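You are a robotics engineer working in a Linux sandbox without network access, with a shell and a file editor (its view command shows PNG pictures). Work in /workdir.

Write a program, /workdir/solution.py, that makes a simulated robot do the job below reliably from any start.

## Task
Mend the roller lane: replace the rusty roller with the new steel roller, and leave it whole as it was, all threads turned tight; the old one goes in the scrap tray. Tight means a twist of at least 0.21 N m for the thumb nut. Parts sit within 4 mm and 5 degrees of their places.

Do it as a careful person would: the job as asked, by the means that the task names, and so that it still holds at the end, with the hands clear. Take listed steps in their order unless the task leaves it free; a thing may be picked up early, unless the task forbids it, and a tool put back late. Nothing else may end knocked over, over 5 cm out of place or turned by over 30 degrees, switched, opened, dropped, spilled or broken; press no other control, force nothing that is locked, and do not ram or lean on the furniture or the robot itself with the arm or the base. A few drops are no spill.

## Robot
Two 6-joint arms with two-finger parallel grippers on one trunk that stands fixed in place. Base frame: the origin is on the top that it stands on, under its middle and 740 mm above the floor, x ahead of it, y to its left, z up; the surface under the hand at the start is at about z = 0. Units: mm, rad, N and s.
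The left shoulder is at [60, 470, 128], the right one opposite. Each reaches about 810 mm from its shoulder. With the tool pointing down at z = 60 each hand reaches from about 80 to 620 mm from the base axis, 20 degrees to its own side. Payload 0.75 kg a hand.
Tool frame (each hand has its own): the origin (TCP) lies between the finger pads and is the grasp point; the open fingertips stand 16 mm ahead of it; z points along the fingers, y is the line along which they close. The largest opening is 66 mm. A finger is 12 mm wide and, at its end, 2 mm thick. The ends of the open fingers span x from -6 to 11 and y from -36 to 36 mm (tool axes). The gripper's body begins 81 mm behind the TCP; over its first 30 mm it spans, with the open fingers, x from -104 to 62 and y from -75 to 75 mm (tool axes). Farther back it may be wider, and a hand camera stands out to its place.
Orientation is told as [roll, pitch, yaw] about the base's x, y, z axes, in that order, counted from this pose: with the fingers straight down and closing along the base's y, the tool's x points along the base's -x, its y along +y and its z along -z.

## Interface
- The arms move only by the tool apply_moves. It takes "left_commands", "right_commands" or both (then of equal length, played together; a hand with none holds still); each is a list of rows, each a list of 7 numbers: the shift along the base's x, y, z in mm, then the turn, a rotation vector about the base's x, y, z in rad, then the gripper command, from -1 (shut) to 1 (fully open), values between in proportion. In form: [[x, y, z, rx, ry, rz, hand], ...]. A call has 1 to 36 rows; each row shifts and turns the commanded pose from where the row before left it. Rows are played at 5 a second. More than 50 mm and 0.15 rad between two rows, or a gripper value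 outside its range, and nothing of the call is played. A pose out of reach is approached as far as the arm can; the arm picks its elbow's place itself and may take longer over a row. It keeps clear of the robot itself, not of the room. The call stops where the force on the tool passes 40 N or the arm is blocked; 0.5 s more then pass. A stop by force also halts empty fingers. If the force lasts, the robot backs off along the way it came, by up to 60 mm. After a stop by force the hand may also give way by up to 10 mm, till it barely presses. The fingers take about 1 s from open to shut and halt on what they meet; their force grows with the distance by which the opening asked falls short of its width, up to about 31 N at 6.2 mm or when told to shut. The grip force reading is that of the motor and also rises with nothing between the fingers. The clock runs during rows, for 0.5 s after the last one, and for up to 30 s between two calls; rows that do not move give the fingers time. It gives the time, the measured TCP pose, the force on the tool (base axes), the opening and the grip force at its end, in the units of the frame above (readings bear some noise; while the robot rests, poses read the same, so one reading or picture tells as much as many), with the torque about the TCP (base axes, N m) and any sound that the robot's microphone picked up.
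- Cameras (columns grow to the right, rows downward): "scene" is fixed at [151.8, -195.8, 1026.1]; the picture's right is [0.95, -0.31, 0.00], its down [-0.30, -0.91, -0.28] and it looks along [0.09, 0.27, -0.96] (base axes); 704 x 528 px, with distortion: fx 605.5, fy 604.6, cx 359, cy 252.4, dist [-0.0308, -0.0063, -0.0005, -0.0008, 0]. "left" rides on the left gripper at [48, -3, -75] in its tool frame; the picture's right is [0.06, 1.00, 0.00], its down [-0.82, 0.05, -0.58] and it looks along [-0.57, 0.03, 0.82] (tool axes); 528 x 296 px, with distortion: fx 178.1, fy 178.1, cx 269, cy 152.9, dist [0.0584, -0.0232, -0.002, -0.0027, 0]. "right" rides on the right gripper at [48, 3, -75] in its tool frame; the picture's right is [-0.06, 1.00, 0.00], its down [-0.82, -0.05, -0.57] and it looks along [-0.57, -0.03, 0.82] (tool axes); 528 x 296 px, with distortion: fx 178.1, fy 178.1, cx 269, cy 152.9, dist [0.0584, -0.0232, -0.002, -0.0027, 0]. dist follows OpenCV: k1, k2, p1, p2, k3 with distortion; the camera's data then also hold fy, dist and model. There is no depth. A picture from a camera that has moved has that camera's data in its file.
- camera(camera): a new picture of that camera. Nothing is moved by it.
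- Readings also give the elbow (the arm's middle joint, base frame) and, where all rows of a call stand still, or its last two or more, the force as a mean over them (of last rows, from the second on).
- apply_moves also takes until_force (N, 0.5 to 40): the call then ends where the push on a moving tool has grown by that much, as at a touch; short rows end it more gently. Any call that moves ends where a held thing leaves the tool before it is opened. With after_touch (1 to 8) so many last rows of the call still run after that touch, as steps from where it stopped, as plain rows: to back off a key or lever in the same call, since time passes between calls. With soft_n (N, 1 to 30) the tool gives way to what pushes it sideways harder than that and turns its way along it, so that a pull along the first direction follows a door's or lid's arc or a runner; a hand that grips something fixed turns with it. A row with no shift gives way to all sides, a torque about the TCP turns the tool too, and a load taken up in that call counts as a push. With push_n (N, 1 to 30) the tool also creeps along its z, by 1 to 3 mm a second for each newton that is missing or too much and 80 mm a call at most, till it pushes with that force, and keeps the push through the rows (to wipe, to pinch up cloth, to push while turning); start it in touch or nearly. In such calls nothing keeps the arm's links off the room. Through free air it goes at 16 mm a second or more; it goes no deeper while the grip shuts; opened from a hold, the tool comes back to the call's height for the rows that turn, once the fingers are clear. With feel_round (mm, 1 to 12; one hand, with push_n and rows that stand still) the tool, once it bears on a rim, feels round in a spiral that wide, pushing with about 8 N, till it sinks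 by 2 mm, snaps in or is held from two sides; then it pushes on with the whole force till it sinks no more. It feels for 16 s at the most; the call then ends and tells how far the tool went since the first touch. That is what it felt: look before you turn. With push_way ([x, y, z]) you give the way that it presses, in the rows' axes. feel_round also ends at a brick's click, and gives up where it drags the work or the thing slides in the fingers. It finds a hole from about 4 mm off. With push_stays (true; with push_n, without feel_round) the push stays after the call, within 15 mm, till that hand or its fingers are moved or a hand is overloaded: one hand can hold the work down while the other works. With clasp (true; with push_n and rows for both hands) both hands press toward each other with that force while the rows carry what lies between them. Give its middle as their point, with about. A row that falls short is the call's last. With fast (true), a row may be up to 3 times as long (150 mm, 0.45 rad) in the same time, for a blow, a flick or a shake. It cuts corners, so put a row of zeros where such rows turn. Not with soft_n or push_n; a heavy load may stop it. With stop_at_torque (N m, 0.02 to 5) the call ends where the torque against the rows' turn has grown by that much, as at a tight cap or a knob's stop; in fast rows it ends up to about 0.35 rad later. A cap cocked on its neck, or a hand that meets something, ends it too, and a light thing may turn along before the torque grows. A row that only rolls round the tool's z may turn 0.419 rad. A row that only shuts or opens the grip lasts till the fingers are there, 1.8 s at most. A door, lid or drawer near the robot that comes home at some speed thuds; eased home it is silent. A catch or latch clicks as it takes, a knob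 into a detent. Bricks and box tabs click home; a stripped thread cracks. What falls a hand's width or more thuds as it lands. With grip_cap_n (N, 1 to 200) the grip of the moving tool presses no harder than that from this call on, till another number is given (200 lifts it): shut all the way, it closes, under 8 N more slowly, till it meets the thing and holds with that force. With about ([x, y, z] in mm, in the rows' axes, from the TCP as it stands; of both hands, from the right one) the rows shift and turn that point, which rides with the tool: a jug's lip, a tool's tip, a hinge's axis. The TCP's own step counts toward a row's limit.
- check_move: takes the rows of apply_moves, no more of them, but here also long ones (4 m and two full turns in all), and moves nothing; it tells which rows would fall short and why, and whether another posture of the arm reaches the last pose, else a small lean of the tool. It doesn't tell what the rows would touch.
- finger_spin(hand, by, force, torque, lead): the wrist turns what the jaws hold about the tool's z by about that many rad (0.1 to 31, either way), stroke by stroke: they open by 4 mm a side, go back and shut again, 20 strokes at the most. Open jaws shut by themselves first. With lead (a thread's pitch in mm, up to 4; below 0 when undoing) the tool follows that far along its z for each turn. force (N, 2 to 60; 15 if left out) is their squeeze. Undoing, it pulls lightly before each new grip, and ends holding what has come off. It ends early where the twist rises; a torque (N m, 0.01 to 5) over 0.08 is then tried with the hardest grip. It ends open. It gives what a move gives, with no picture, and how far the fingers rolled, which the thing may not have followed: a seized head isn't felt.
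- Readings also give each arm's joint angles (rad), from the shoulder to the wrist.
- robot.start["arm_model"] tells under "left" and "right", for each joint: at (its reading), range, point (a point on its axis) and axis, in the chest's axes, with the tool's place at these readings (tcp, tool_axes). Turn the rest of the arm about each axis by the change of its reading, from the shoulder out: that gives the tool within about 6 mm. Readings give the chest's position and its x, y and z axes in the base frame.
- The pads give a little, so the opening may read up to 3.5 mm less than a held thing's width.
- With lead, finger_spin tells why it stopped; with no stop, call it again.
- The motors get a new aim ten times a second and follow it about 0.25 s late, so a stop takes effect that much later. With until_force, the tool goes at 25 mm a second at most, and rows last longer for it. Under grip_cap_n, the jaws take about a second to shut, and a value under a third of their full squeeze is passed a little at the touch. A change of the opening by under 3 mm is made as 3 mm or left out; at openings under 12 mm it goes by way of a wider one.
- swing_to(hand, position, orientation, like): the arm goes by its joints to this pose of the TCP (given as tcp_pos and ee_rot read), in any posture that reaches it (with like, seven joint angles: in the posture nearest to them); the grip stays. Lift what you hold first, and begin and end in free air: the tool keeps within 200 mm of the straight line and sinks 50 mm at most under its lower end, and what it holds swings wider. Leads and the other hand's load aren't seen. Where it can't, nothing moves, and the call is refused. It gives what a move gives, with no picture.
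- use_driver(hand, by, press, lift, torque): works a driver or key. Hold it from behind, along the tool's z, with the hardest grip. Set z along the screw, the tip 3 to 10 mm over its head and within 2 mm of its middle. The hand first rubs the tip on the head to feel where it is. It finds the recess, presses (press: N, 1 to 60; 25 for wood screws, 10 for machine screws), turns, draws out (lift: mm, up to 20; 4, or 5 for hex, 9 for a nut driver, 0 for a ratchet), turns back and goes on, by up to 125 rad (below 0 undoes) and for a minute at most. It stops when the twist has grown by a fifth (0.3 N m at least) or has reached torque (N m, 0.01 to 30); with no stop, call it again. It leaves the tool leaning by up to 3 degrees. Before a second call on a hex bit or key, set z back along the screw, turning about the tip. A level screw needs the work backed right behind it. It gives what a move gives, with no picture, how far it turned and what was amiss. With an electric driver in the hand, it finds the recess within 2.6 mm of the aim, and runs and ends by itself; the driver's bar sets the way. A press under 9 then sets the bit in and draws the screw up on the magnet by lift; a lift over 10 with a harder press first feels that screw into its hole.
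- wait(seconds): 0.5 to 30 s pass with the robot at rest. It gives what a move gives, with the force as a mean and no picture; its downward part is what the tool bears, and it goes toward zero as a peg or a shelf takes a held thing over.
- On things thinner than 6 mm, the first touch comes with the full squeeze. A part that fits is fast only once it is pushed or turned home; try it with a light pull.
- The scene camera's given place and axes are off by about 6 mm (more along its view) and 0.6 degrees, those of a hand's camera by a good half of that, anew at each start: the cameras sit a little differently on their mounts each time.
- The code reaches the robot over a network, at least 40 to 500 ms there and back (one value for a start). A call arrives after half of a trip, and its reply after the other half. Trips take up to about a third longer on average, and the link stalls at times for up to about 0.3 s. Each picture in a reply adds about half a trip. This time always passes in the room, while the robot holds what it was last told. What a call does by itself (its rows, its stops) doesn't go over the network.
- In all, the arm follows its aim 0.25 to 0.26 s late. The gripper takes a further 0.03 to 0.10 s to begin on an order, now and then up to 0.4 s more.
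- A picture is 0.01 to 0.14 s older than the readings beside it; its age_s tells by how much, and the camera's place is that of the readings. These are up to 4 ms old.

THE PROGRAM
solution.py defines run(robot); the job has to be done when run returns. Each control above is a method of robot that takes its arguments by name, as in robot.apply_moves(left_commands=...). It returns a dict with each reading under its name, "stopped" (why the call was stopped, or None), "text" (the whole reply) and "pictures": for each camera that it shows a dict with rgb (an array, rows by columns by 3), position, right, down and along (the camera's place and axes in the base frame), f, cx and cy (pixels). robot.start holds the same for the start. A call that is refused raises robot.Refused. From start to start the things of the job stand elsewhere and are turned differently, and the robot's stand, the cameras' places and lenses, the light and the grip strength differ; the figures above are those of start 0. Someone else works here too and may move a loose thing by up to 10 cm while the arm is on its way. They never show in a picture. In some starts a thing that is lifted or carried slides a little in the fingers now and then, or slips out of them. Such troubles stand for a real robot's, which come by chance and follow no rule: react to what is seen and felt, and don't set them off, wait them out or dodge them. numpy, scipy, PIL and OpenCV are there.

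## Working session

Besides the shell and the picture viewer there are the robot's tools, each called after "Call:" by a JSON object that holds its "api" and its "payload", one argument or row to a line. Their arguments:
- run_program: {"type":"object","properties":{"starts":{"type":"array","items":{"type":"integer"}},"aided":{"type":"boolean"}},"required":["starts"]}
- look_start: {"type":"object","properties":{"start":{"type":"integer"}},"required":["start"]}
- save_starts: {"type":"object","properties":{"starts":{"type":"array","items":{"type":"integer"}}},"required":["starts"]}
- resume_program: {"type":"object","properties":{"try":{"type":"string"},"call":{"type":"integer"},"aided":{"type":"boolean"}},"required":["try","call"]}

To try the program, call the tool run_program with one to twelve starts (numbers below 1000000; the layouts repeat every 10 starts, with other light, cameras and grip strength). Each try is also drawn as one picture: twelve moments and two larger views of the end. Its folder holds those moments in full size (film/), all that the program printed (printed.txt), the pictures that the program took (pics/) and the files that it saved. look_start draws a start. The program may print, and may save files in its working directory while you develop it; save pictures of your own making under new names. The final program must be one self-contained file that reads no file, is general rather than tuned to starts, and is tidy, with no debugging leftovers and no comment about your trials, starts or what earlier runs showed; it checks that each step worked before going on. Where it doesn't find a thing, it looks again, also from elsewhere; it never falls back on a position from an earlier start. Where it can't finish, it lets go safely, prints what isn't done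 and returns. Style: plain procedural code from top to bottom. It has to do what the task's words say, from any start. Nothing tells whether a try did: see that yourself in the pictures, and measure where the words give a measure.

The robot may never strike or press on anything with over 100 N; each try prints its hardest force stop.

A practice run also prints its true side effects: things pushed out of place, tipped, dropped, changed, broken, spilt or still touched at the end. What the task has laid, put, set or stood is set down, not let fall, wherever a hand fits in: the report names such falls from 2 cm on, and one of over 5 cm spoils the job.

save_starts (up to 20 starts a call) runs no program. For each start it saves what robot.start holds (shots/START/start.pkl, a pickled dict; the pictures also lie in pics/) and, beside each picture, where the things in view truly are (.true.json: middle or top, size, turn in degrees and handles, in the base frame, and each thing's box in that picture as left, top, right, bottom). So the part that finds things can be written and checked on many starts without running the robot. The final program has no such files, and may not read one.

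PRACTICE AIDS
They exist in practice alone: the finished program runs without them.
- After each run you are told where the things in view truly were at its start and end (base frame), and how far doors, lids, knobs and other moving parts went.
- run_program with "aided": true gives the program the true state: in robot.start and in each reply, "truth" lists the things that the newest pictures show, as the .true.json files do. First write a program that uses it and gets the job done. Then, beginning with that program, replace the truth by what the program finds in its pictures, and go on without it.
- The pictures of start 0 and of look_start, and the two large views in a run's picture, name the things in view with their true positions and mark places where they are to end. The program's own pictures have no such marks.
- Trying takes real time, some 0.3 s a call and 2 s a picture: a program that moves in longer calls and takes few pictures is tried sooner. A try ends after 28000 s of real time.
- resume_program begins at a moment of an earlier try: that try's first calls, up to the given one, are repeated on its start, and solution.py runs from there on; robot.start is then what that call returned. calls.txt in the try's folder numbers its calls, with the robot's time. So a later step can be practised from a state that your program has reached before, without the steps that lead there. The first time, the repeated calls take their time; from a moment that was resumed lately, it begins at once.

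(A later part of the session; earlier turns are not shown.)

View /workdir/dev/z.png

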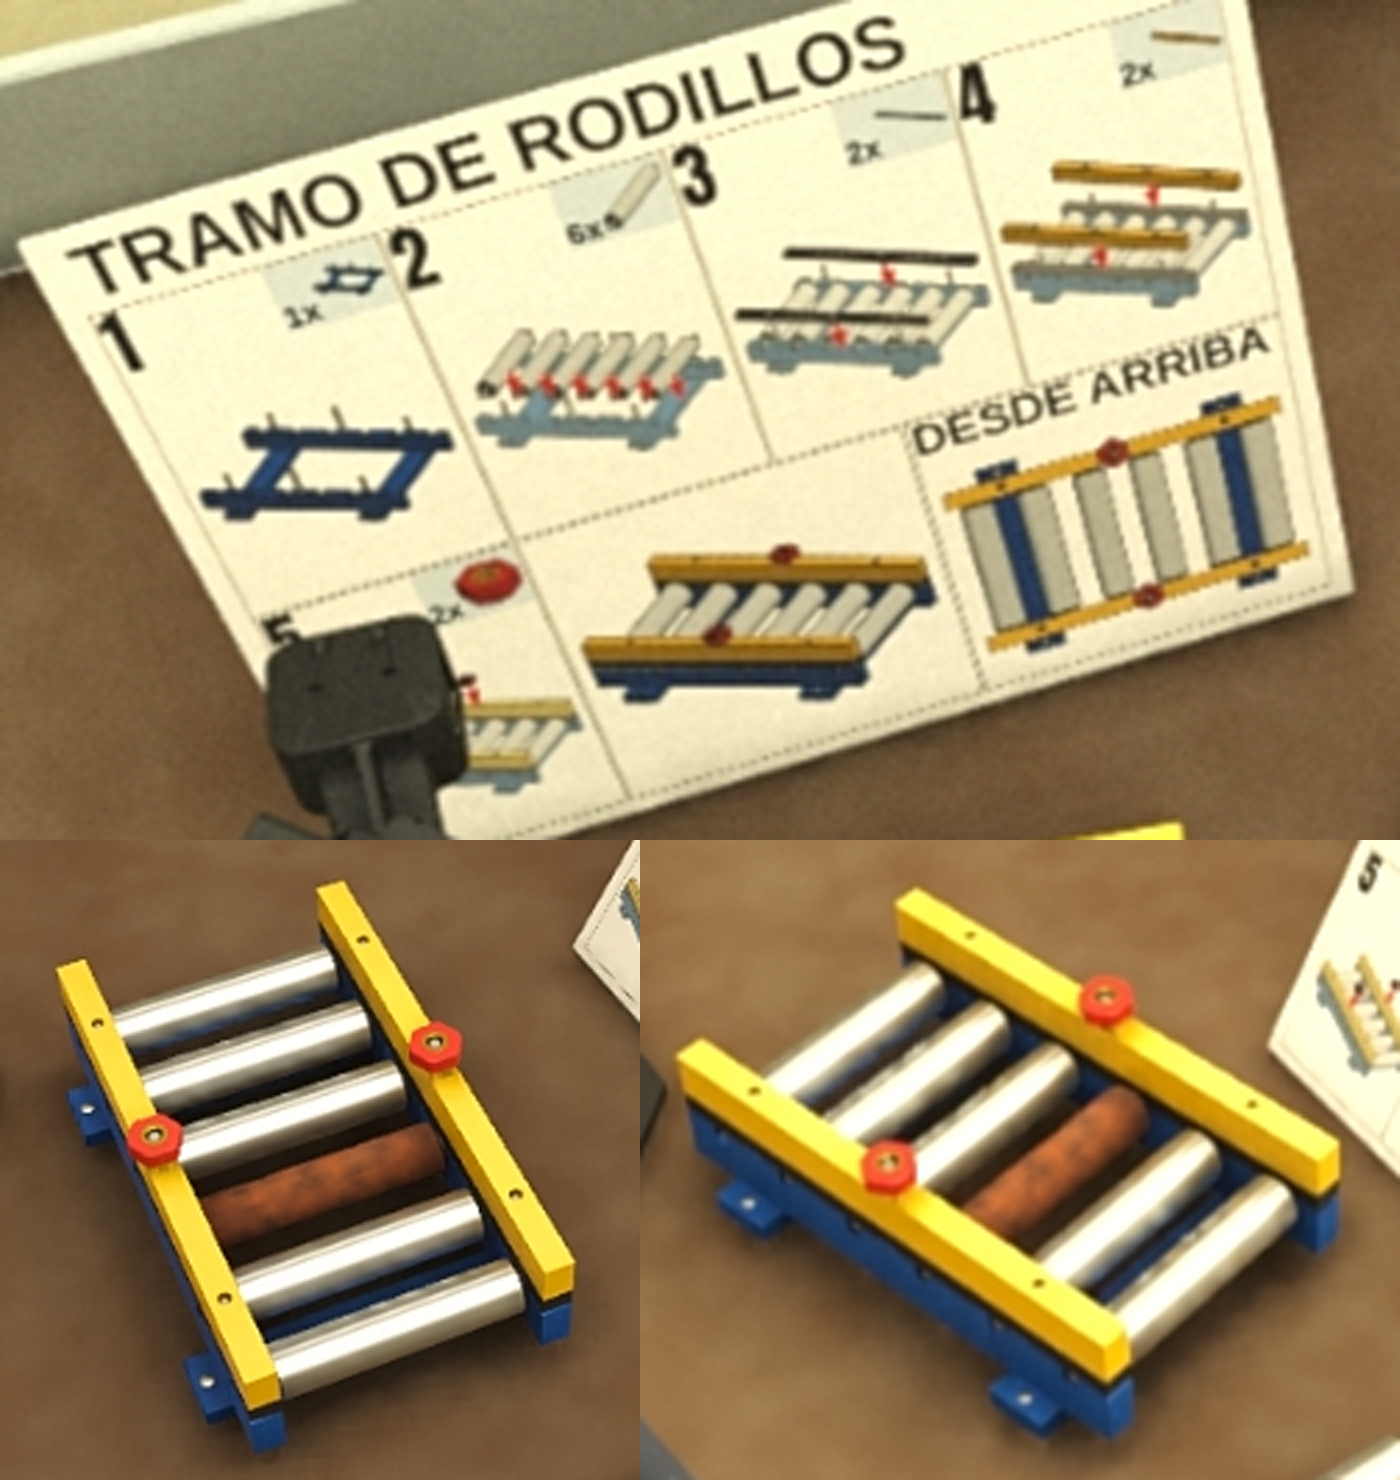

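```bash
cd /workdir; cat > dev/base0.py <<'E'
import numpy as np, pickle, time
from scipy.spatial.transform import Rotation as Rot
R0=np.diag([-1.,1,-1])
LOG=[]
def pose(r,h): return np.array(r[h+'_tcp_pos']), Rot.from_euler('xyz',r[h+'_ee_rot']).as_matrix()@R0
def down(yaw): return Rot.from_euler('z',yaw).as_matrix()@R0
class S: pass
def brief(r,h='left'):
    return f"t={r['t']} p={r[h+'_tcp_pos']} rot={r[h+'_ee_rot']} F={r[h+'_force']} T={r[h+'_ft_torque']} o={r[h+'_opening']} g={r[h+'_gripper_force']} stop={r['stopped']} pics={list(r.get('pictures',{}))}"
def rel(robot,h,dp,dr,g,step=30,**k):
    dp=np.array(dp,float);dr=np.array(dr,float)
    n=int(max(1,np.ceil(np.linalg.norm(dp)/step),np.ceil(np.linalg.norm(dr)/0.14)))
    r=robot.apply_moves(**{h+'_commands':[list(dp/n)+list(dr/n)+[g]]*n},**k)
    S.r=r; return r
def goto(robot,h,p,R,g,it=1,**k):
    for i in range(it):
        p0,Rm=pose(S.r,h)
        r=rel(robot,h,np.array(p)-p0,Rot.from_matrix(R@Rm.T).as_rotvec(),g,**k)
        print('goto',np.round(p,1),brief(r,h))
    return r
def snap(robot,c,tag):
    r=robot.camera(camera=c)
    LOG.append((tag,c,r['pictures'][c],{k:v for k,v in S.r.items() if k!='pictures'},r.get('truth')))
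    pickle.dump(LOG,open('log.pkl','wb'))
    return r
E
cat dev/base0.py > solution.py; cat >> solution.py <<'E'
def run(robot):
    S.r=robot.start
    print([m for m in dir(robot) if not m.startswith('_')])
    T=robot.start['truth']; print(type(T), str(T)[:300])
    n=np.array([149,191,96.]); f=np.array([320,194,96.])
    yaw=np.radians(1)
    r=goto(robot,'left',[234,192,230],down(yaw),1,it=3)
    print(r['text']); print(r.keys())
    r=snap(robot,'left','mid'); print(r['text']); print(r.keys())
    r=rel(robot,'left',[0,0,0],[0,0,0],1); print(brief(r))
    r=rel(robot,'left',[0,0,0],[0,0,0],1); print(brief(r))
    r=goto(robot,'left',f+[0,0,100],down(yaw-np.pi/2),1,it=3)
    snap(robot,'left','far100')
    r=goto(robot,'left',f+[0,0,40],down(yaw-np.pi/2),1,it=3)
    snap(robot,'left','far40')
    r=goto(robot,'left',f+[0,0,10],down(yaw-np.pi/2),1,it=3)
    snap(robot,'left','far10')
    snap(robot,'scene','far10')
    for d in [1,1,1,1,1,1,-1,-1,-1,-1,-1,-1]:
        r=rel(robot,'left',[d,0,0],[0,0,0],1); print(d,brief(r))
    for d in [1,1,1,1,1,1,-1,-1,-1,-1,-1,-1]:
        r=rel(robot,'left',[0,0,d],[0,0,0],1); print(d,brief(r))
E
```

```text
(no output)
```

Call:
{"api": "run_program", "payload": {
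  "starts": [7],
  "aided": true
}}

```text
start 7: the program ran to its end; ended at 44 s after 43 calls; force stops 0; side effects: none; picture: runs/003_start7/film.png
truly, at the start (base frame, mm): roller lane frame middle [234.0, 192.0, 51.0], turned -89.0 degrees; steel roller middle [232.0, 330.0, 45.0], turned -89.0 degrees; steel roller middle [233.0, 275.0, 45.0], turned -89.0 degrees; steel roller middle [234.0, 220.0, 45.0], turned -89.0 degrees; steel roller middle [355.0, -76.0, 30.0], turned -90.0 degrees; steel roller middle [236.0, 110.0, 45.0], turned -89.0 degrees; steel roller middle [237.0, 55.0, 45.0], turned -89.0 degrees; keeper bar middle [149.0, 191.0, 56.0], turned -89.0 degrees; guide rail middle [149.0, 191.0, 75.0], turned -89.0 degrees; keeper bar middle [320.0, 194.0, 56.0], turned -89.0 degrees; guide rail middle [320.0, 194.0, 75.0], turned -89.0 degrees; thumb nut middle [149.0, 191.0, 96.0], turned -89.0 degrees; thumb nut middle [320.0, 194.0, 96.0], turned -89.0 degrees; rusty roller middle [235.0, 165.0, 45.0], turned -89.0 degrees; scrap tray top [342.0, -186.0, 4.0], turned -85.0 degrees; roller lane leaflet middle [665.0, 225.0, 133.0], turned -87.0 degrees
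truly, at the end (base frame, mm): roller lane frame middle [234.0, 192.0, 51.0], turned -89.0 degrees; steel roller middle [232.0, 330.0, 45.0], turned -89.0 degrees; steel roller middle [233.0, 275.0, 45.0], turned -89.0 degrees; steel roller middle [234.0, 220.0, 45.0], turned -89.0 degrees; steel roller middle [355.0, -76.0, 30.0], turned -90.0 degrees; steel roller middle [236.0, 110.0, 45.0], turned -89.0 degrees; steel roller middle [237.0, 55.0, 45.0], turned -89.0 degrees; keeper bar middle [149.0, 191.0, 56.0], turned -89.0 degrees; guide rail middle [149.0, 191.0, 75.0], turned -89.0 degrees; keeper bar middle [320.0, 194.0, 56.0], turned -89.0 degrees; guide rail middle [320.0, 194.0, 75.0], turned -89.0 degrees; thumb nut middle [149.0, 191.0, 96.0], turned -89.0 degrees; thumb nut middle [320.0, 194.0, 96.0], turned -89.0 degrees; rusty roller middle [235.0, 165.0, 45.0], turned -89.0 degrees; scrap tray top [342.0, -186.0, 4.0], turned -85.0 degrees; roller lane leaflet middle [665.0, 225.0, 133.0], turned -87.0 degrees
0.008, -1.554] F=[-7.0, 4.6, -1.1] T=[-0.11, -0.05, 0.13] o=65.9 g=0.1 stop=None pics=[]
-1 t=26.8 p=[321.8, 196.5, 102.0] rot=[-0.007, 0.008, -1.554] F=[-6.7, 6.1, -1.7] T=[-0.13, -0.05, 0.14] o=65.9 g=0.0 stop=None pics=[]
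-1 t=27.8 p=[321.9, 196.4, 102.1] rot=[-0.007, 0.008, -1.554] F=[-3.5, 3.5, -1.4] T=[-0.1, -0.06, 0.0] o=65.9 g=0.1 stop=None pics=[]
-1 t=28.8 p=[322.0, 196.3, 102.1] rot=[-0.007, 0.008, -1.554] F=[-1.3, 1.8, 0.0] T=[-0.09, -0.01, -0.02] o=65.9 g=0.1 stop=None pics=[]
-1 t=29.8 p=[322.0, 196.3, 102.2] rot=[-0.007, 0.008, -1.554] F=[1.0, 0.6, -0.3] T=[-0.05, 0.02, -0.01] o=65.9 g=0.0 stop=None pics=[]
-1 t=30.8 p=[321.7, 196.5, 101.5] rot=[-0.007, 0.008, -1.552] F=[4.9, -4.5, 1.9] T=[0.06, 0.1, -0.08] o=65.9 g=0.0 stop=None pics=[]
-1 t=32.0 p=[321.5, 196.5, 101.2] rot=[-0.007, 0.008, -1.552] F=[5.7, -4.1, 0.5] T=[0.04, 0.11, -0.09] o=65.9 g=0.1 stop=None pics=[]
1 t=33.0 p=[321.4, 196.5, 101.2] rot=[-0.007, 0.01, -1.552] F=[5.4, -3.6, 0.4] T=[-0.01, 0.01, -0.07] o=65.9 g=0.2 stop=None pics=[]
1 t=34.0 p=[321.3, 196.6, 101.1] rot=[-0.007, 0.01, -1.552] F=[5.6, -4.6, 0.2] T=[-0.04, 0.03, -0.07] o=65.9 g=0.0 stop=None pics=[]
1 t=35.0 p=[320.6, 197.6, 101.2] rot=[-0.01, 0.012, -1.55] F=[4.4, -3.1, -1.7] T=[-0.13, -0.05, -0.03] o=65.9 g=0.0 stop=None pics=[]
1 t=36.0 p=[320.1, 198.1, 101.3] rot=[-0.012, 0.016, -1.55] F=[1.7, -1.6, -3.4] T=[-0.08, -0.05, -0.08] o=65.9 g=0.0 stop=None pics=[]
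1 t=37.0 p=[319.4, 198.5, 101.2] rot=[-0.016, 0.017, -1.55] F=[-0.4, 1.4, -4.0] T=[-0.11, -0.08, -0.1] o=65.9 g=0.0 stop=None pics=[]
1 t=38.0 p=[318.5, 198.4, 101.5] rot=[-0.018, 0.021, -1.55] F=[-0.3, 0.7, -4.6] T=[-0.12, -0.03, -0.05] o=65.9 g=0.0 stop=None pics=[]
-1 t=39.0 p=[318.6, 198.3, 101.7] rot=[-0.018, 0.021, -1.55] F=[0.5, 0.3, -2.8] T=[0.01, 0.06, -0.06] o=65.9 g=0.0 stop=None pics=[]
-1 t=40.0 p=[319.2, 197.6, 101.8] rot=[-0.014, 0.017, -1.55] F=[0.4, 0.0, -1.3] T=[0.03, 0.12, -0.07] o=65.9 g=0.0 stop=None pics=[]
-1 t=41.0 p=[319.7, 197.2, 102.1] rot=[-0.011, 0.014, -1.55] F=[3.0, -1.5, -0.2] T=[0.06, 0.16, -0.08] o=65.9 g=0.0 stop=None pics=[]
-1 t=42.0 p=[320.1, 196.8, 102.1] rot=[-0.009, 0.012, -1.55] F=[3.1, -1.6, 0.1] T=[0.06, 0.11, -0.04] o=65.9 g=0.0 stop=None pics=[]
-1 t=43.0 p=[320.3, 196.3, 102.1] rot=[-0.007, 0.011, -1.55] F=[1.5, -0.9, 0.4] T=[0.09, 0.13, -0.05] o=65.9 g=0.1 stop=None pics=[]
-1 t=44.0 p=[320.7, 195.9, 102.1] rot=[-0.005, 0.009, -1.55] F=[3.3, -2.4, 1.9] T=[0.07, 0.14, -0.08] o=65.9 g=0.2 stop=None pics=[]
```

```bash
cd /workdir; ls runs/003_start7 runs/003_start7/*/; cut -c1-330 runs/003_start7/printed.txt | head -82; head -20 runs/003_start7/calls.txt
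```

```text
runs/003_start7:
calls.txt
film
film.png
log.pkl
pics
printed.txt
solution.py

runs/003_start7/film/:
00_0s.png
01_6s.png
02_11s.png
03_11s.png
04_17s.png
05_20s.png
06_25s.png
07_31s.png
08_36s.png
09_36s.png
10_41s.png
11_44s.png

runs/003_start7/pics/:
000_left.json
000_left.png
000_right.json
000_right.png
000_scene.json
000_scene.png
004_left.json
004_left.png
012_left.json
012_left.png
016_left.json
016_left.png
021_left.json
021_left.png
022_scene.json
022_scene.png
['Refused', 'start']
<class 'list'> [{'name': 'roller lane frame', 'centre': [234.0, 192.0, 51.0], 'size': [330.0, 221.0, 102.0], 'yaw': -89.0, 'tilt': 0, 'foot_top_z': [0.0, 102.0]}, {'name': 'steel roller', 'centre': [232.0, 330.0, 45.0], 'size': [32.0, 32.0, 184.0], 'yaw': -89.0, 'tilt': 90, 'foot_top_z': [29.0, 61.0]}, {'name': 's
goto [234 192 230] t=2.3 p=[233.5, 196.2, 230.6] rot=[0.014, -0.002, 0.014] F=[-2.8, 7.7, -4.3] T=[0.07, 0.17, -0.08] o=65.9 g=0.0 stop=None pics=[]
goto [234 192 230] t=3.3 p=[235.0, 192.4, 229.2] rot=[0.007, -0.007, 0.028] F=[-2.8, 7.6, -3.2] T=[0.19, -0.04, -0.09] o=65.9 g=0.1 stop=None pics=[]
goto [234 192 230] t=4.3 p=[233.4, 190.6, 229.4] rot=[0.0, 0.002, 0.017] F=[-2.4, 5.6, -3.1] T=[0.21, 0.06, 0.1] o=65.9 g=0.0 stop=None pics=[]
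t: 4.3
left_tcp_pos: [233.4, 190.6, 229.4]
left_ee_rot: [0.0, 0.002, 0.017]
left_force: [-2.4, 5.6, -3.1]
left_ft_torque: [0.21, 0.06, 0.1]
left_opening: 65.9
left_gripper_force: 0.0
left_joint angles: [1.014, -0.101, 0.0, 1.684, 0.002, 1.56, 1.031]
left_elbow: [75.0, 445.1, 432.9]
right_tcp_pos: [300.2, -469.9, 324.3]
right_ee_rot: [-0.002, 0.016, -0.003]
right_force: [2.1, -0.4, 0.8]
right_ft_torque: [0.06, 0.06, 0.07]
right_opening: 65.9
right_gripper_force: 0.0
right_joint angles: [0.002, -0.333, 0.0, 1.588, -0.002, 1.902, 0.003]
right_elbow: [18.0, -470.2, 430.9]
left joints allow a turn about the tool's z of: [4.014, -1.92]
chest position: [0.0, 0.1, 128.0]
chest axes: [[1.0, 0.0, 0.0], [0.0, 1.0, 0.0], [0.0, 0.0, 1.0]]
dict_keys(['stopped', 'text', 't', 'left_tcp_pos', 'left_ee_rot', 'left_force', 'left_ft_torque', 'left_opening', 'left_gripper_force', 'left_joint angles', 'left_elbow', 'right_tcp_pos', 'right_ee_rot', 'right_force', 'right_ft_torque', 'right_opening', 'right_gripper_force', 'right_joint angles', 'right_elbow', "left joints al
taken
dict_keys(['stopped', 'text', 'taken', 'truth', 'pictures'])
t=5.7 p=[233.4, 190.4, 229.6] rot=[-0.002, 0.002, 0.017] F=[-2.0, 4.9, -3.0] T=[0.14, 0.03, 0.1] o=65.9 g=0.0 stop=None pics=[]
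t=6.7 p=[233.5, 190.2, 229.7] rot=[-0.002, 0.002, 0.017] F=[-1.9, 4.0, -2.9] T=[0.09, -0.02, 0.08] o=65.9 g=0.1 stop=None pics=[]
goto [320. 194. 196.] t=9.9 p=[315.5, 192.0, 195.9] rot=[-0.038, 0.005, -1.559] F=[-5.7, 4.6, -3.2] T=[0.02, 0.13, 0.1] o=65.9 g=0.1 stop=None pics=[]
goto [320. 194. 196.] t=10.9 p=[322.8, 190.8, 194.8] rot=[-0.005, -0.003, -1.56] F=[4.6, -6.7, 3.1] T=[0.06, 0.13, -0.15] o=65.9 g=0.1 stop=None pics=[]
goto [320. 194. 196.] t=11.9 p=[321.6, 194.6, 193.6] rot=[-0.002, 0.005, -1.559] F=[6.6, -7.6, 2.8] T=[0.05, 0.13, -0.1] o=65.9 g=0.0 stop=None pics=[]
goto [320. 194. 136.] t=13.5 p=[321.0, 196.3, 144.4] rot=[0.016, -0.009, -1.541] F=[2.4, -0.3, 3.1] T=[-0.02, 0.12, -0.07] o=65.9 g=0.1 stop=None pics=[]
goto [320. 194. 136.] t=14.5 p=[320.6, 195.0, 135.5] rot=[0.002, 0.0, -1.541] F=[1.3, 0.5, 3.3] T=[0.16, 0.01, 0.06] o=65.9 g=0.1 stop=None pics=[]
goto [320. 194. 136.] t=15.5 p=[318.9, 195.1, 133.0] rot=[-0.01, 0.003, -1.557] F=[-2.9, 3.9, -0.9] T=[-0.06, -0.13, 0.09] o=65.9 g=0.0 stop=None pics=[]
goto [320. 194. 106.] t=17.0 p=[320.5, 192.2, 109.6] rot=[0.007, -0.003, -1.564] F=[0.5, -0.1, 4.1] T=[0.12, 0.05, -0.07] o=65.9 g=0.1 stop=None pics=[]
goto [320. 194. 106.] t=18.0 p=[318.3, 192.9, 105.3] rot=[0.0, -0.003, -1.56] F=[0.7, -0.3, 4.2] T=[0.11, 0.04, -0.07] o=65.9 g=0.0 stop=None pics=[]
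goto [320. 194. 106.] t=19.0 p=[318.4, 193.7, 104.0] rot=[-0.002, 0.002, -1.558] F=[-1.7, 1.7, 0.7] T=[-0.15, -0.03, 0.0] o=65.9 g=0.0 stop=None pics=[]
1 t=20.9 p=[318.1, 194.1, 103.3] rot=[-0.004, 0.005, -1.559] F=[-4.1, 3.9, -0.5] T=[-0.12, -0.05, 0.0] o=65.9 g=0.1 stop=None pics=[]
1 t=21.9 p=[318.2, 194.2, 103.3] rot=[-0.004, 0.005, -1.559] F=[-3.4, 4.2, 0.5] T=[-0.14, -0.09, 0.01] o=65.9 g=0.0 stop=None pics=[]
1 t=22.9 p=[319.5, 195.4, 102.0] rot=[-0.007, 0.007, -1.553] F=[-5.6, 4.3, -1.2] T=[-0.1, 0.03, 0.14] o=65.9 g=0.1 stop=None pics=[]
1 t=23.9 p=[319.6, 195.3, 102.1] rot=[-0.005, 0.007, -1.553] F=[-5.7, 4.1, -0.5] T=[-0.07, 0.03, 0.1] o=65.9 g=0.0 stop=None pics=[]
1 t=24.9 p=[320.0, 195.9, 101.7] rot=[-0.007, 0.008, -1.554] F=[-6.8, 4.7, -1.2] T=[-0.14, -0.08, 0.08] o=65.9 g=0.1 stop=None pics=[]
1 t=25.9 p=[321.6, 196.5, 101.9] rot=[-0.007, 0.008, -1.554] F=[-7.0, 4.6, -1.1] T=[-0.11, -0.05, 0.13] o=65.9 g=0.1 stop=None pics=[]
-1 t=26.8 p=[321.8, 196.5, 102.0] rot=[-0.007, 0.008, -1.554] F=[-6.7, 6.1, -1.7] T=[-0.13, -0.05, 0.14] o=65.9 g=0.0 stop=None pics=[]
-1 t=27.8 p=[321.9, 196.4, 102.1] rot=[-0.007, 0.008, -1.554] F=[-3.5, 3.5, -1.4] T=[-0.1, -0.06, 0.0] o=65.9 g=0.1 stop=None pics=[]
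-1 t=28.8 p=[322.0, 196.3, 102.1] rot=[-0.007, 0.008, -1.554] F=[-1.3, 1.8, 0.0] T=[-0.09, -0.01, -0.02] o=65.9 g=0.1 stop=None pics=[]
-1 t=29.8 p=[322.0, 196.3, 102.2] rot=[-0.007, 0.008, -1.554] F=[1.0, 0.6, -0.3] T=[-0.05, 0.02, -0.01] o=65.9 g=0.0 stop=None pics=[]
-1 t=30.8 p=[321.7, 196.5, 101.5] rot=[-0.007, 0.008, -1.552] F=[4.9, -4.5, 1.9] T=[0.06, 0.1, -0.08] o=65.9 g=0.0 stop=None pics=[]
-1 t=32.0 p=[321.5, 196.5, 101.2] rot=[-0.007, 0.008, -1.552] F=[5.7, -4.1, 0.5] T=[0.04, 0.11, -0.09] o=65.9 g=0.1 stop=None pics=[]
1 t=33.0 p=[321.4, 196.5, 101.2] rot=[-0.007, 0.01, -1.552] F=[5.4, -3.6, 0.4] T=[-0.01, 0.01, -0.07] o=65.9 g=0.2 stop=None pics=[]
1 t=34.0 p=[321.3, 196.6, 101.1] rot=[-0.007, 0.01, -1.552] F=[5.6, -4.6, 0.2] T=[-0.04, 0.03, -0.07] o=65.9 g=0.0 stop=None pics=[]
1 t=35.0 p=[320.6, 197.6, 101.2] rot=[-0.01, 0.012, -1.55] F=[4.4, -3.1, -1.7] T=[-0.13, -0.05, -0.03] o=65.9 g=0.0 stop=None pics=[]
1 t=36.0 p=[320.1, 198.1, 101.3] rot=[-0.012, 0.016, -1.55] F=[1.7, -1.6, -3.4] T=[-0.08, -0.05, -0.08] o=65.9 g=0.0 stop=None pics=[]
1 t=37.0 p=[319.4, 198.5, 101.2] rot=[-0.016, 0.017, -1.55] F=[-0.4, 1.4, -4.0] T=[-0.11, -0.08, -0.1] o=65.9 g=0.0 stop=None pics=[]
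1 t=38.0 p=[318.5, 198.4, 101.5] rot=[-0.018, 0.021, -1.55] F=[-0.3, 0.7, -4.6] T=[-0.12, -0.03, -0.05] o=65.9 g=0.0 stop=None pics=[]
-1 t=39.0 p=[318.6, 198.3, 101.7] rot=[-0.018, 0.021, -1.55] F=[0.5, 0.3, -2.8] T=[0.01, 0.06, -0.06] o=65.9 g=0.0 stop=None pics=[]
-1 t=40.0 p=[319.2, 197.6, 101.8] rot=[-0.014, 0.017, -1.55] F=[0.4, 0.0, -1.3] T=[0.03, 0.12, -0.07] o=65.9 g=0.0 stop=None pics=[]
-1 t=41.0 p=[319.7, 197.2, 102.1] rot=[-0.011, 0.014, -1.55] F=[3.0, -1.5, -0.2] T=[0.06, 0.16, -0.08] o=65.9 g=0.0 stop=None pics=[]
-1 t=42.0 p=[320.1, 196.8, 102.1] rot=[-0.009, 0.012, -1.55] F=[3.1, -1.6, 0.1] T=[0.06, 0.11, -0.04] o=65.9 g=0.0 stop=None pics=[]
-1 t=43.0 p=[320.3, 196.3, 102.1] rot=[-0.007, 0.011, -1.55] F=[1.5, -0.9, 0.4] T=[0.09, 0.13, -0.05] o=65.9 g=0.1 stop=None pics=[]
-1 t=44.0 p=[320.7, 195.9, 102.1] rot=[-0.005, 0.009, -1.55] F=[3.3, -2.4, 1.9] T=[0.07, 0.14, -0.08] o=65.9 g=0.2 stop=None pics=[]
1 2.3 s apply_moves
2 3.3 s apply_moves
3 4.3 s apply_moves
4 4.6 s camera
5 5.7 s apply_moves
6 6.7 s apply_moves
7 9.9 s apply_moves
8 10.9 s apply_moves
9 11.9 s apply_moves
10 12.2 s camera
11 13.5 s apply_moves
12 14.5 s apply_moves
13 15.5 s apply_moves
14 15.8 s camera
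15 17.0 s apply_moves
16 18.0 s apply_moves
17 19.0 s apply_moves
18 19.3 s camera
19 19.7 s camera
20 20.9 s apply_moves
```

```bash
cd /workdir; cat > dev/show.py <<'E'
import pickle, sys, cv2, numpy as np
# usage: show.py log.pkl out.png scale cols idx...
L=pickle.load(open(sys.argv[1],'rb')); sc=float(sys.argv[3]); cols=int(sys.argv[4])
idx=[int(a) for a in sys.argv[5:]] or range(len(L))
ims=[]
for i in idx:
    im=L[i][2]['rgb'][:,:,::-1]
    W,H=int(528*sc),int(296*sc)
    s=min(W/im.shape[1],H/im.shape[0])
    im=cv2.resize(im,None,fx=s,fy=s,interpolation=cv2.INTER_CUBIC)
    o=np.zeros((H,W,3),np.uint8); o[:im.shape[0],:im.shape[1]]=im[:H,:W]
    cv2.putText(o,f'{i} {L[i][0]}',(4,H-6),0,0.5,(255,255,255),1); ims.append(o)
while len(ims)%cols: ims.append(np.zeros_like(ims[0]))
cv2.imwrite(sys.argv[2],np.vstack([np.hstack(ims[k:k+cols]) for k in range(0,len(ims),cols)]))
E
python3 dev/show.py runs/003_start7/log.pkl dev/z.png 1.6 2 0 1 2 3
```

```text
(no output)
```

View /workdir/dev/z.png

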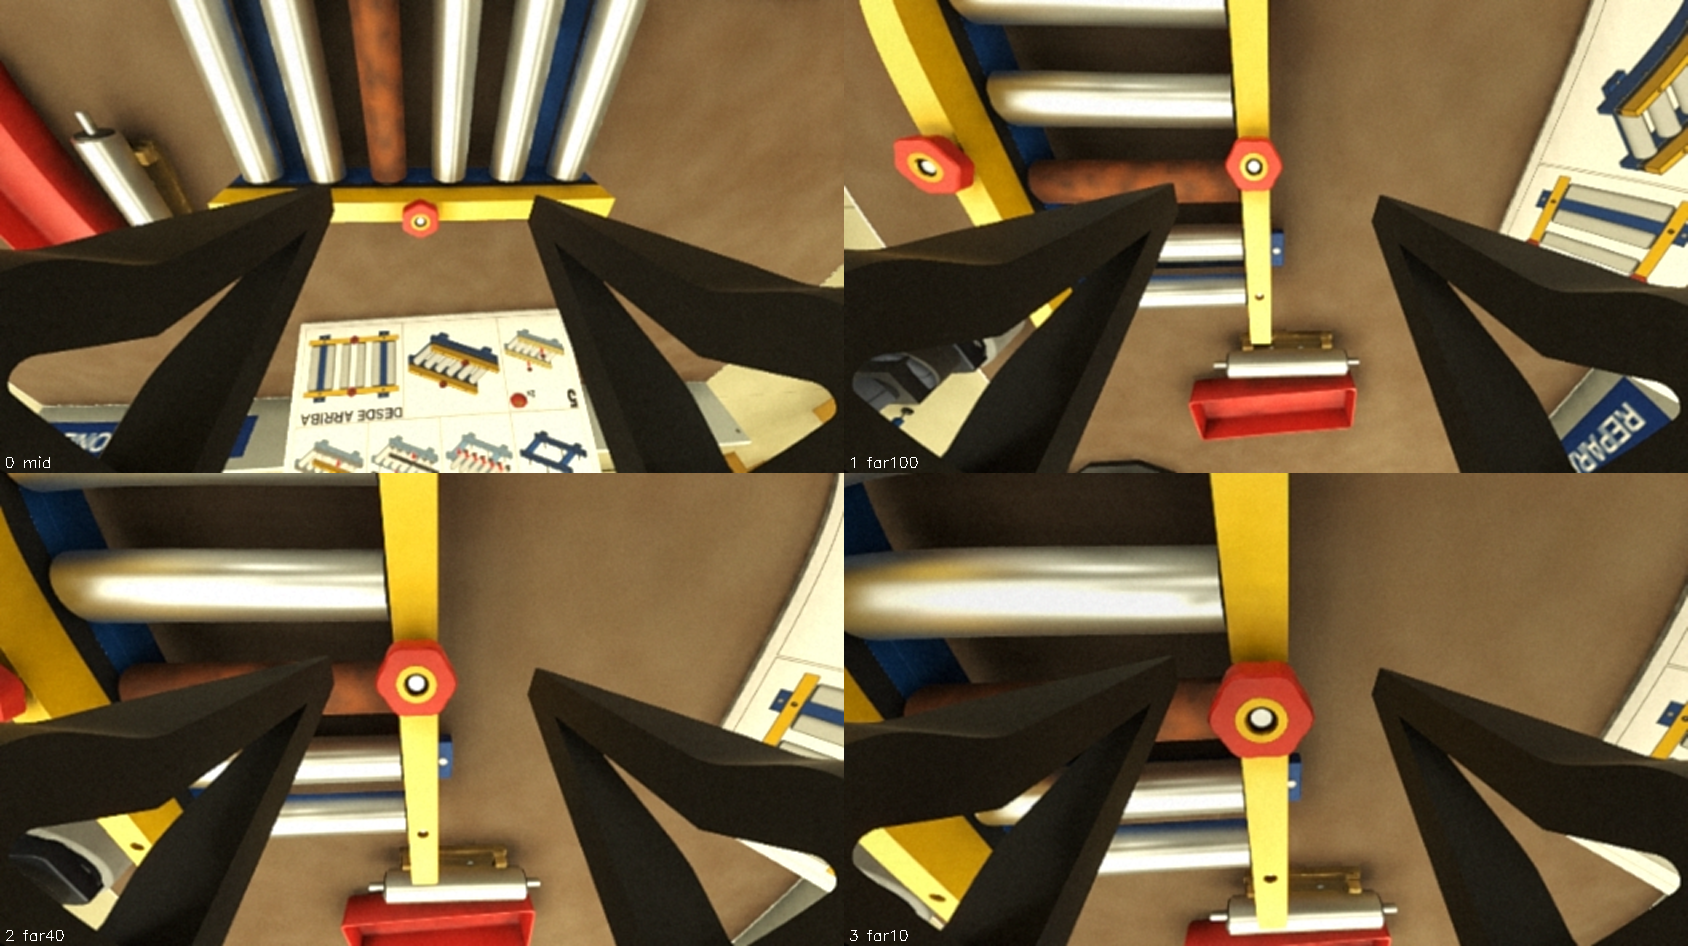

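```bash
cd /workdir; cat dev/base0.py > solution.py; cat >> solution.py <<'E'
def run(robot):
    S.r=robot.start
    y=-1.558
    r=goto(robot,'left',[313.5,193.5,112],down(y),1,it=4)
    snap(robot,'left','pre')
    r=rel(robot,'left',[0,0,0],[0,0,0],0.3); print(brief(r))
    snap(robot,'left','g.3')
    r=rel(robot,'left',[0,0,0],[0,0,0],-1); print(brief(r))
    snap(robot,'left','shut')
    for i in range(4):
        r=robot.finger_spin(hand='left',by=-12,force=30,lead=-1.0); S.r=r
        print(brief(r)); print([l for l in r['text'].split('\n') if not l.startswith(('left_','right_','chest'))])
        snap(robot,'left','spin')
        print([t for t in r.get('truth',[]) if 'nut' in t['name']], [t for t in LOG[-1][4] if 'nut' in t['name']])
        if r['left_opening']<28 : break
E
```

```text
(no output)
```

Call:
{"api": "resume_program", "payload": {
  "try": "003_start7",
  "call": 19,
  "aided": true
}}

```text
start 7: the program ran to its end; ended at 106 s after 17 calls; force stops 0; side effects: lane guide1 is still touched; lane nut1 is still touched; picture: runs/004_start7/film.png
truly, at the start (base frame, mm): roller lane frame middle [234.0, 192.0, 51.0], turned -89.0 degrees; steel roller middle [232.0, 330.0, 45.0], turned -89.0 degrees; steel roller middle [233.0, 275.0, 45.0], turned -89.0 degrees; steel roller middle [234.0, 220.0, 45.0], turned -89.0 degrees; steel roller middle [355.0, -76.0, 30.0], turned -90.0 degrees; steel roller middle [236.0, 110.0, 45.0], turned -89.0 degrees; steel roller middle [237.0, 55.0, 45.0], turned -89.0 degrees; keeper bar middle [149.0, 191.0, 56.0], turned -89.0 degrees; guide rail middle [149.0, 191.0, 75.0], turned -89.0 degrees; keeper bar middle [320.0, 194.0, 56.0], turned -89.0 degrees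; guide rail middle [320.0, 194.0, 75.0], turned -89.0 degrees; thumb nut middle [149.0, 191.0, 96.0], turned -89.0 degrees; thumb nut middle [320.0, 194.0, 96.0], turned -89.0 degrees; rusty roller middle [235.0, 165.0, 45.0], turned -89.0 degrees; scrap tray top [342.0, -186.0, 4.0], turned -85.0 degrees; roller lane leaflet middle [665.0, 225.0, 133.0], turned -87.0 degrees
truly, at the end (base frame, mm): roller lane frame middle [234.0, 192.0, 51.0], turned -89.0 degrees; steel roller middle [232.0, 329.0, 45.0], turned -89.0 degrees; steel roller middle [233.0, 274.0, 45.0], turned -89.0 degrees; steel roller middle [234.0, 219.0, 45.0], turned -89.0 degrees; steel roller middle [355.0, -76.0, 30.0], turned -90.0 degrees; steel roller middle [236.0, 109.0, 45.0], turned -89.0 degrees; steel roller middle [237.0, 54.0, 45.0], turned -89.0 degrees; keeper bar middle [149.0, 191.0, 56.0], turned -89.0 degrees; guide rail middle [149.0, 191.0, 75.0], turned -89.0 degrees; keeper bar middle [320.0, 194.0, 56.0], turned -89.0 degrees; guide rail middle [321.0, 194.0, 75.0], turned -89.0 degrees; thumb nut middle [149.0, 191.0, 96.0], turned -89.0 degrees; thumb nut middle [320.0, 194.0, 97.0], turned 106.0 degrees; rusty roller middle [235.0, 164.0, 45.0], turned -89.0 degrees; scrap tray top [342.0, -186.0, 4.0], turned -85.0 degrees; roller lane leaflet middle [665.0, 225.0, 133.0], turned -87.0 degrees
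.0, 16.0], 'yaw': 106.0, 'tilt': 0, 'foot_top_z': [89.0, 105.0]}]
t=99.5 p=[314.3, 189.9, 100.6] rot=[0.016, -0.002, 2.166] F=[-2.0, 2.0, 0.5] T=[-0.23, 0.13, -0.25] o=29.4 g=30.9 stop=the jaws are shut, and hold nothing pics=[]
['t: 99.5', 'fingers rolled: 0.0', 'strokes: 0', 'stopped: the jaws are shut, and hold nothing']
[{'name': 'thumb nut', 'centre': [149.0, 191.0, 96.0], 'size': [31.0, 31.0, 16.0], 'yaw': -89.0, 'tilt': 0, 'foot_top_z': [88.0, 104.0]}, {'name': 'thumb nut', 'centre': [320.0, 194.0, 97.0], 'size': [31.0, 31.0, 16.0], 'yaw': 106.0, 'tilt': 0, 'foot_top_z': [89.0, 105.0]}] [{'name': 'thumb nut', 'centre': [149.0, 191.0, 96.0], 'size': [31.0, 31.0, 16.0], 'yaw': -89.0, 'tilt': 0, 'foot_top_z': [88.0, 104.0]}, {'name': 'thumb nut', 'centre': [320.0, 194.0, 97.0], 'size': [31.0, 31.0, 16.0], 'yaw': 106.0, 'tilt': 0, 'foot_top_z': [89.0, 105.0]}]
t=102.2 p=[314.3, 189.9, 100.6] rot=[0.016, -0.002, 2.166] F=[-1.5, 2.0, 1.4] T=[-0.22, 0.09, -0.27] o=29.4 g=31.2 stop=the jaws are shut, and hold nothing pics=[]
['t: 102.2', 'fingers rolled: 0.0', 'strokes: 0', 'stopped: the jaws are shut, and hold nothing']
[{'name': 'thumb nut', 'centre': [149.0, 191.0, 96.0], 'size': [31.0, 31.0, 16.0], 'yaw': -89.0, 'tilt': 0, 'foot_top_z': [88.0, 104.0]}, {'name': 'thumb nut', 'centre': [320.0, 194.0, 97.0], 'size': [31.0, 31.0, 16.0], 'yaw': 106.0, 'tilt': 0, 'foot_top_z': [89.0, 105.0]}] [{'name': 'thumb nut', 'centre': [149.0, 191.0, 96.0], 'size': [31.0, 31.0, 16.0], 'yaw': -89.0, 'tilt': 0, 'foot_top_z': [88.0, 104.0]}, {'name': 'thumb nut', 'centre': [320.0, 194.0, 97.0], 'size': [31.0, 31.0, 16.0], 'yaw': 106.0, 'tilt': 0, 'foot_top_z': [89.0, 105.0]}]
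t=105.0 p=[314.3, 189.9, 100.6] rot=[0.016, -0.002, 2.166] F=[-0.7, 1.7, 0.7] T=[-0.21, 0.11, -0.26] o=29.4 g=30.9 stop=the jaws are shut, and hold nothing pics=[]
['t: 105.0', 'fingers rolled: 0.0', 'strokes: 0', 'stopped: the jaws are shut, and hold nothing']
[{'name': 'thumb nut', 'centre': [149.0, 191.0, 96.0], 'size': [31.0, 31.0, 16.0], 'yaw': -89.0, 'tilt': 0, 'foot_top_z': [88.0, 104.0]}, {'name': 'thumb nut', 'centre': [320.0, 194.0, 97.0], 'size': [31.0, 31.0, 16.0], 'yaw': 106.0, 'tilt': 0, 'foot_top_z': [89.0, 105.0]}] [{'name': 'thumb nut', 'centre': [149.0, 191.0, 96.0], 'size': [31.0, 31.0, 16.0], 'yaw': -89.0, 'tilt': 0, 'foot_top_z': [88.0, 104.0]}, {'name': 'thumb nut', 'centre': [320.0, 194.0, 97.0], 'size': [31.0, 31.0, 16.0], 'yaw': 106.0, 'tilt': 0, 'foot_top_z': [89.0, 105.0]}]
```

```bash
cd /workdir; grep -v "^\[{" runs/004_start7/printed.txt | cut -c1-330 | head -14; python3 dev/show.py runs/004_start7/log.pkl dev/z.png 1.4 2 0 1 2 3
```

```text
goto [313.5 193.5 112. ] t=20.9 p=[315.8, 197.0, 104.1] rot=[-0.014, 0.017, -1.547] F=[2.7, -0.8, -3.3] T=[-0.01, -0.17, -0.1] o=65.9 g=0.1 stop=None pics=[]
goto [313.5 193.5 112. ] t=21.9 p=[312.0, 192.7, 112.3] rot=[0.0, 0.002, -1.553] F=[3.7, -2.5, -3.4] T=[-0.08, 0.0, -0.06] o=65.9 g=0.2 stop=None pics=[]
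goto [313.5 193.5 112. ] t=22.9 p=[312.1, 192.2, 113.1] rot=[0.002, -0.002, -1.56] F=[5.1, -5.6, -1.5] T=[0.15, 0.05, 0.07] o=65.9 g=0.0 stop=None pics=[]
goto [313.5 193.5 112. ] t=23.9 p=[312.4, 192.7, 113.1] rot=[0.0, -0.002, -1.562] F=[0.4, -0.9, -2.7] T=[-0.03, -0.14, 0.07] o=65.9 g=0.1 stop=None pics=[]
t=25.7 p=[312.5, 193.6, 113.3] rot=[-0.002, 0.0, -1.564] F=[-0.1, -1.0, -2.5] T=[-0.06, -0.11, 0.08] o=43.0 g=0.1 stop=None pics=[]
t=27.4 p=[313.7, 193.3, 113.1] rot=[0.004, -0.002, -1.56] F=[1.7, -3.6, -0.7] T=[0.07, 0.05, -0.06] o=29.6 g=30.6 stop=None pics=[]
t=96.8 p=[314.3, 189.8, 100.6] rot=[0.016, -0.002, 2.175] F=[2.6, -2.4, 7.1] T=[0.24, 0.16, -0.24] o=29.4 g=30.9 stop=the grip shut on nothing pics=[]
['t: 96.8', 'fingers rolled: -3.316', 'strokes: 4', 'stopped: the grip shut on nothing']
t=99.5 p=[314.3, 189.9, 100.6] rot=[0.016, -0.002, 2.166] F=[-2.0, 2.0, 0.5] T=[-0.23, 0.13, -0.25] o=29.4 g=30.9 stop=the jaws are shut, and hold nothing pics=[]
['t: 99.5', 'fingers rolled: 0.0', 'strokes: 0', 'stopped: the jaws are shut, and hold nothing']
t=102.2 p=[314.3, 189.9, 100.6] rot=[0.016, -0.002, 2.166] F=[-1.5, 2.0, 1.4] T=[-0.22, 0.09, -0.27] o=29.4 g=31.2 stop=the jaws are shut, and hold nothing pics=[]
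['t: 102.2', 'fingers rolled: 0.0', 'strokes: 0', 'stopped: the jaws are shut, and hold nothing']
t=105.0 p=[314.3, 189.9, 100.6] rot=[0.016, -0.002, 2.166] F=[-0.7, 1.7, 0.7] T=[-0.21, 0.11, -0.26] o=29.4 g=30.9 stop=the jaws are shut, and hold nothing pics=[]
['t: 105.0', 'fingers rolled: 0.0', 'strokes: 0', 'stopped: the jaws are shut, and hold nothing']
```

View /workdir/dev/z.png

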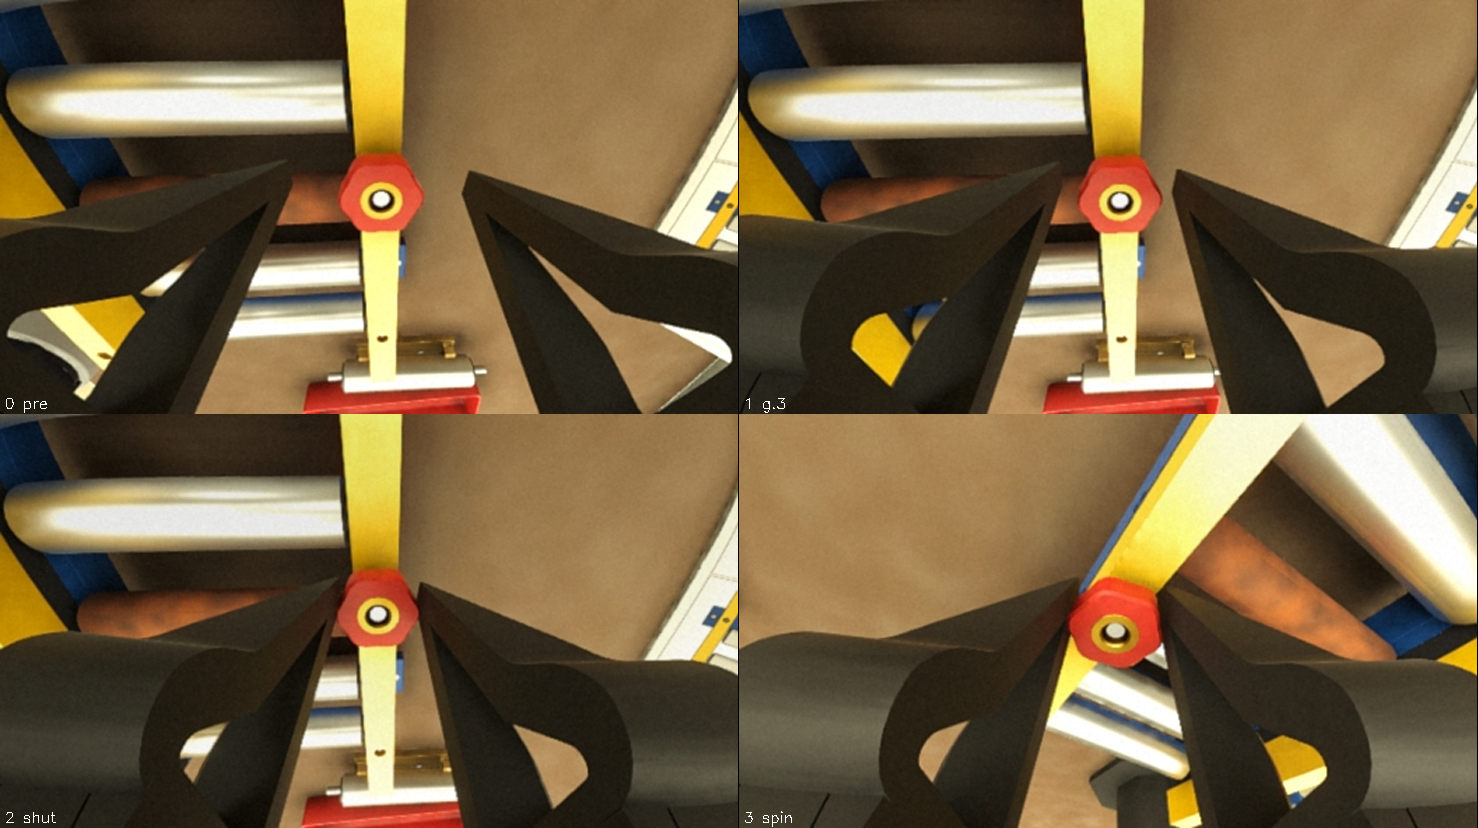

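```bash
cd /workdir; cat > dev/z.py <<'E'
import cv2, sys, numpy as np, pickle
ims=[]
for s in range(20):
    d=pickle.load(open(f'shots/{s}/start.pkl','rb'))
    P=d['pictures']['left']; im=P['rgb']
    ims.append(cv2.resize(im[:,:,::-1],None,fx=0.7,fy=0.7,interpolation=cv2.INTER_AREA))
    f=im[200:260,5:12].reshape(-1,3).mean(0); 
    g=im.astype(float); n=np.median(np.abs(g-cv2.GaussianBlur(g,(0,0),1.5)))
    print(s,P['f'],P['cx'],P['cy'],P['dist'][:2],im.shape,np.round(np.median(im[10:100,150:400].reshape(-1,3),0)),round(n,2), d['pictures']['right']['f'])
cv2.imwrite('dev/z.png',np.vstack([np.hstack(ims[k:k+4]) for k in range(0,20,4)]))
E
python3 dev/z.py
```

```text
0 178.1 269.0 152.9 [ 0.0584 -0.0232] (296, 528, 3) [132. 104.  66.] 0.71 178.1
1 178.1 269.0 152.9 [ 0.0584 -0.0232] (296, 528, 3) [128.  94.  59.] 0.73 178.1
2 178.1 269.0 152.9 [ 0.0584 -0.0232] (296, 528, 3) [113.  84.  52.] 0.91 178.1
3 178.1 269.0 152.9 [ 0.0584 -0.0232] (296, 528, 3) [131. 100.  64.] 1.35 178.1
4 178.1 269.0 152.9 [ 0.0584 -0.0232] (296, 528, 3) [140. 106.  67.] 1.93 178.1
5 178.1 269.0 152.9 [ 0.0584 -0.0232] (296, 528, 3) [105.  78.  50.] 1.02 178.1
6 178.1 269.0 152.9 [ 0.0584 -0.0232] (296, 528, 3) [126.  94.  63.] 1.48 178.1
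7 178.1 269.0 152.9 [ 0.0584 -0.0232] (296, 528, 3) [141. 109.  68.] 1.3 178.1
8 178.1 269.0 152.9 [ 0.0584 -0.0232] (296, 528, 3) [127.  96.  62.] 0.77 178.1
9 178.1 269.0 152.9 [ 0.0584 -0.0232] (296, 528, 3) [120.  88.  55.] 1.55 178.1
10 178.1 269.0 152.9 [ 0.0584 -0.0232] (296, 528, 3) [108.  83.  53.] 1.29 178.1
11 178.1 269.0 152.9 [ 0.0584 -0.0232] (296, 528, 3) [121.  95.  63.] 1.46 178.1
12 178.1 269.0 152.9 [ 0.0584 -0.0232] (296, 528, 3) [125.  91.  57.] 0.87 178.1
13 178.1 269.0 152.9 [ 0.0584 -0.0232] (296, 528, 3) [112.  82.  53.] 0.97 178.1
14 178.1 269.0 152.9 [ 0.0584 -0.0232] (296, 528, 3) [105.  80.  50.] 1.2 178.1
15 178.1 269.0 152.9 [ 0.0584 -0.0232] (296, 528, 3) [124.  95.  60.] 1.42 178.1
16 178.1 269.0 152.9 [ 0.0584 -0.0232] (296, 528, 3) [128.  99.  63.] 1.99 178.1
17 178.1 269.0 152.9 [ 0.0584 -0.0232] (296, 528, 3) [106.  81.  52.] 1.9 178.1
18 178.1 269.0 152.9 [ 0.0584 -0.0232] (296, 528, 3) [129.  97.  66.] 0.88 178.1
19 178.1 269.0 152.9 [ 0.0584 -0.0232] (296, 528, 3) [103.  75.  46.] 0.98 178.1
```

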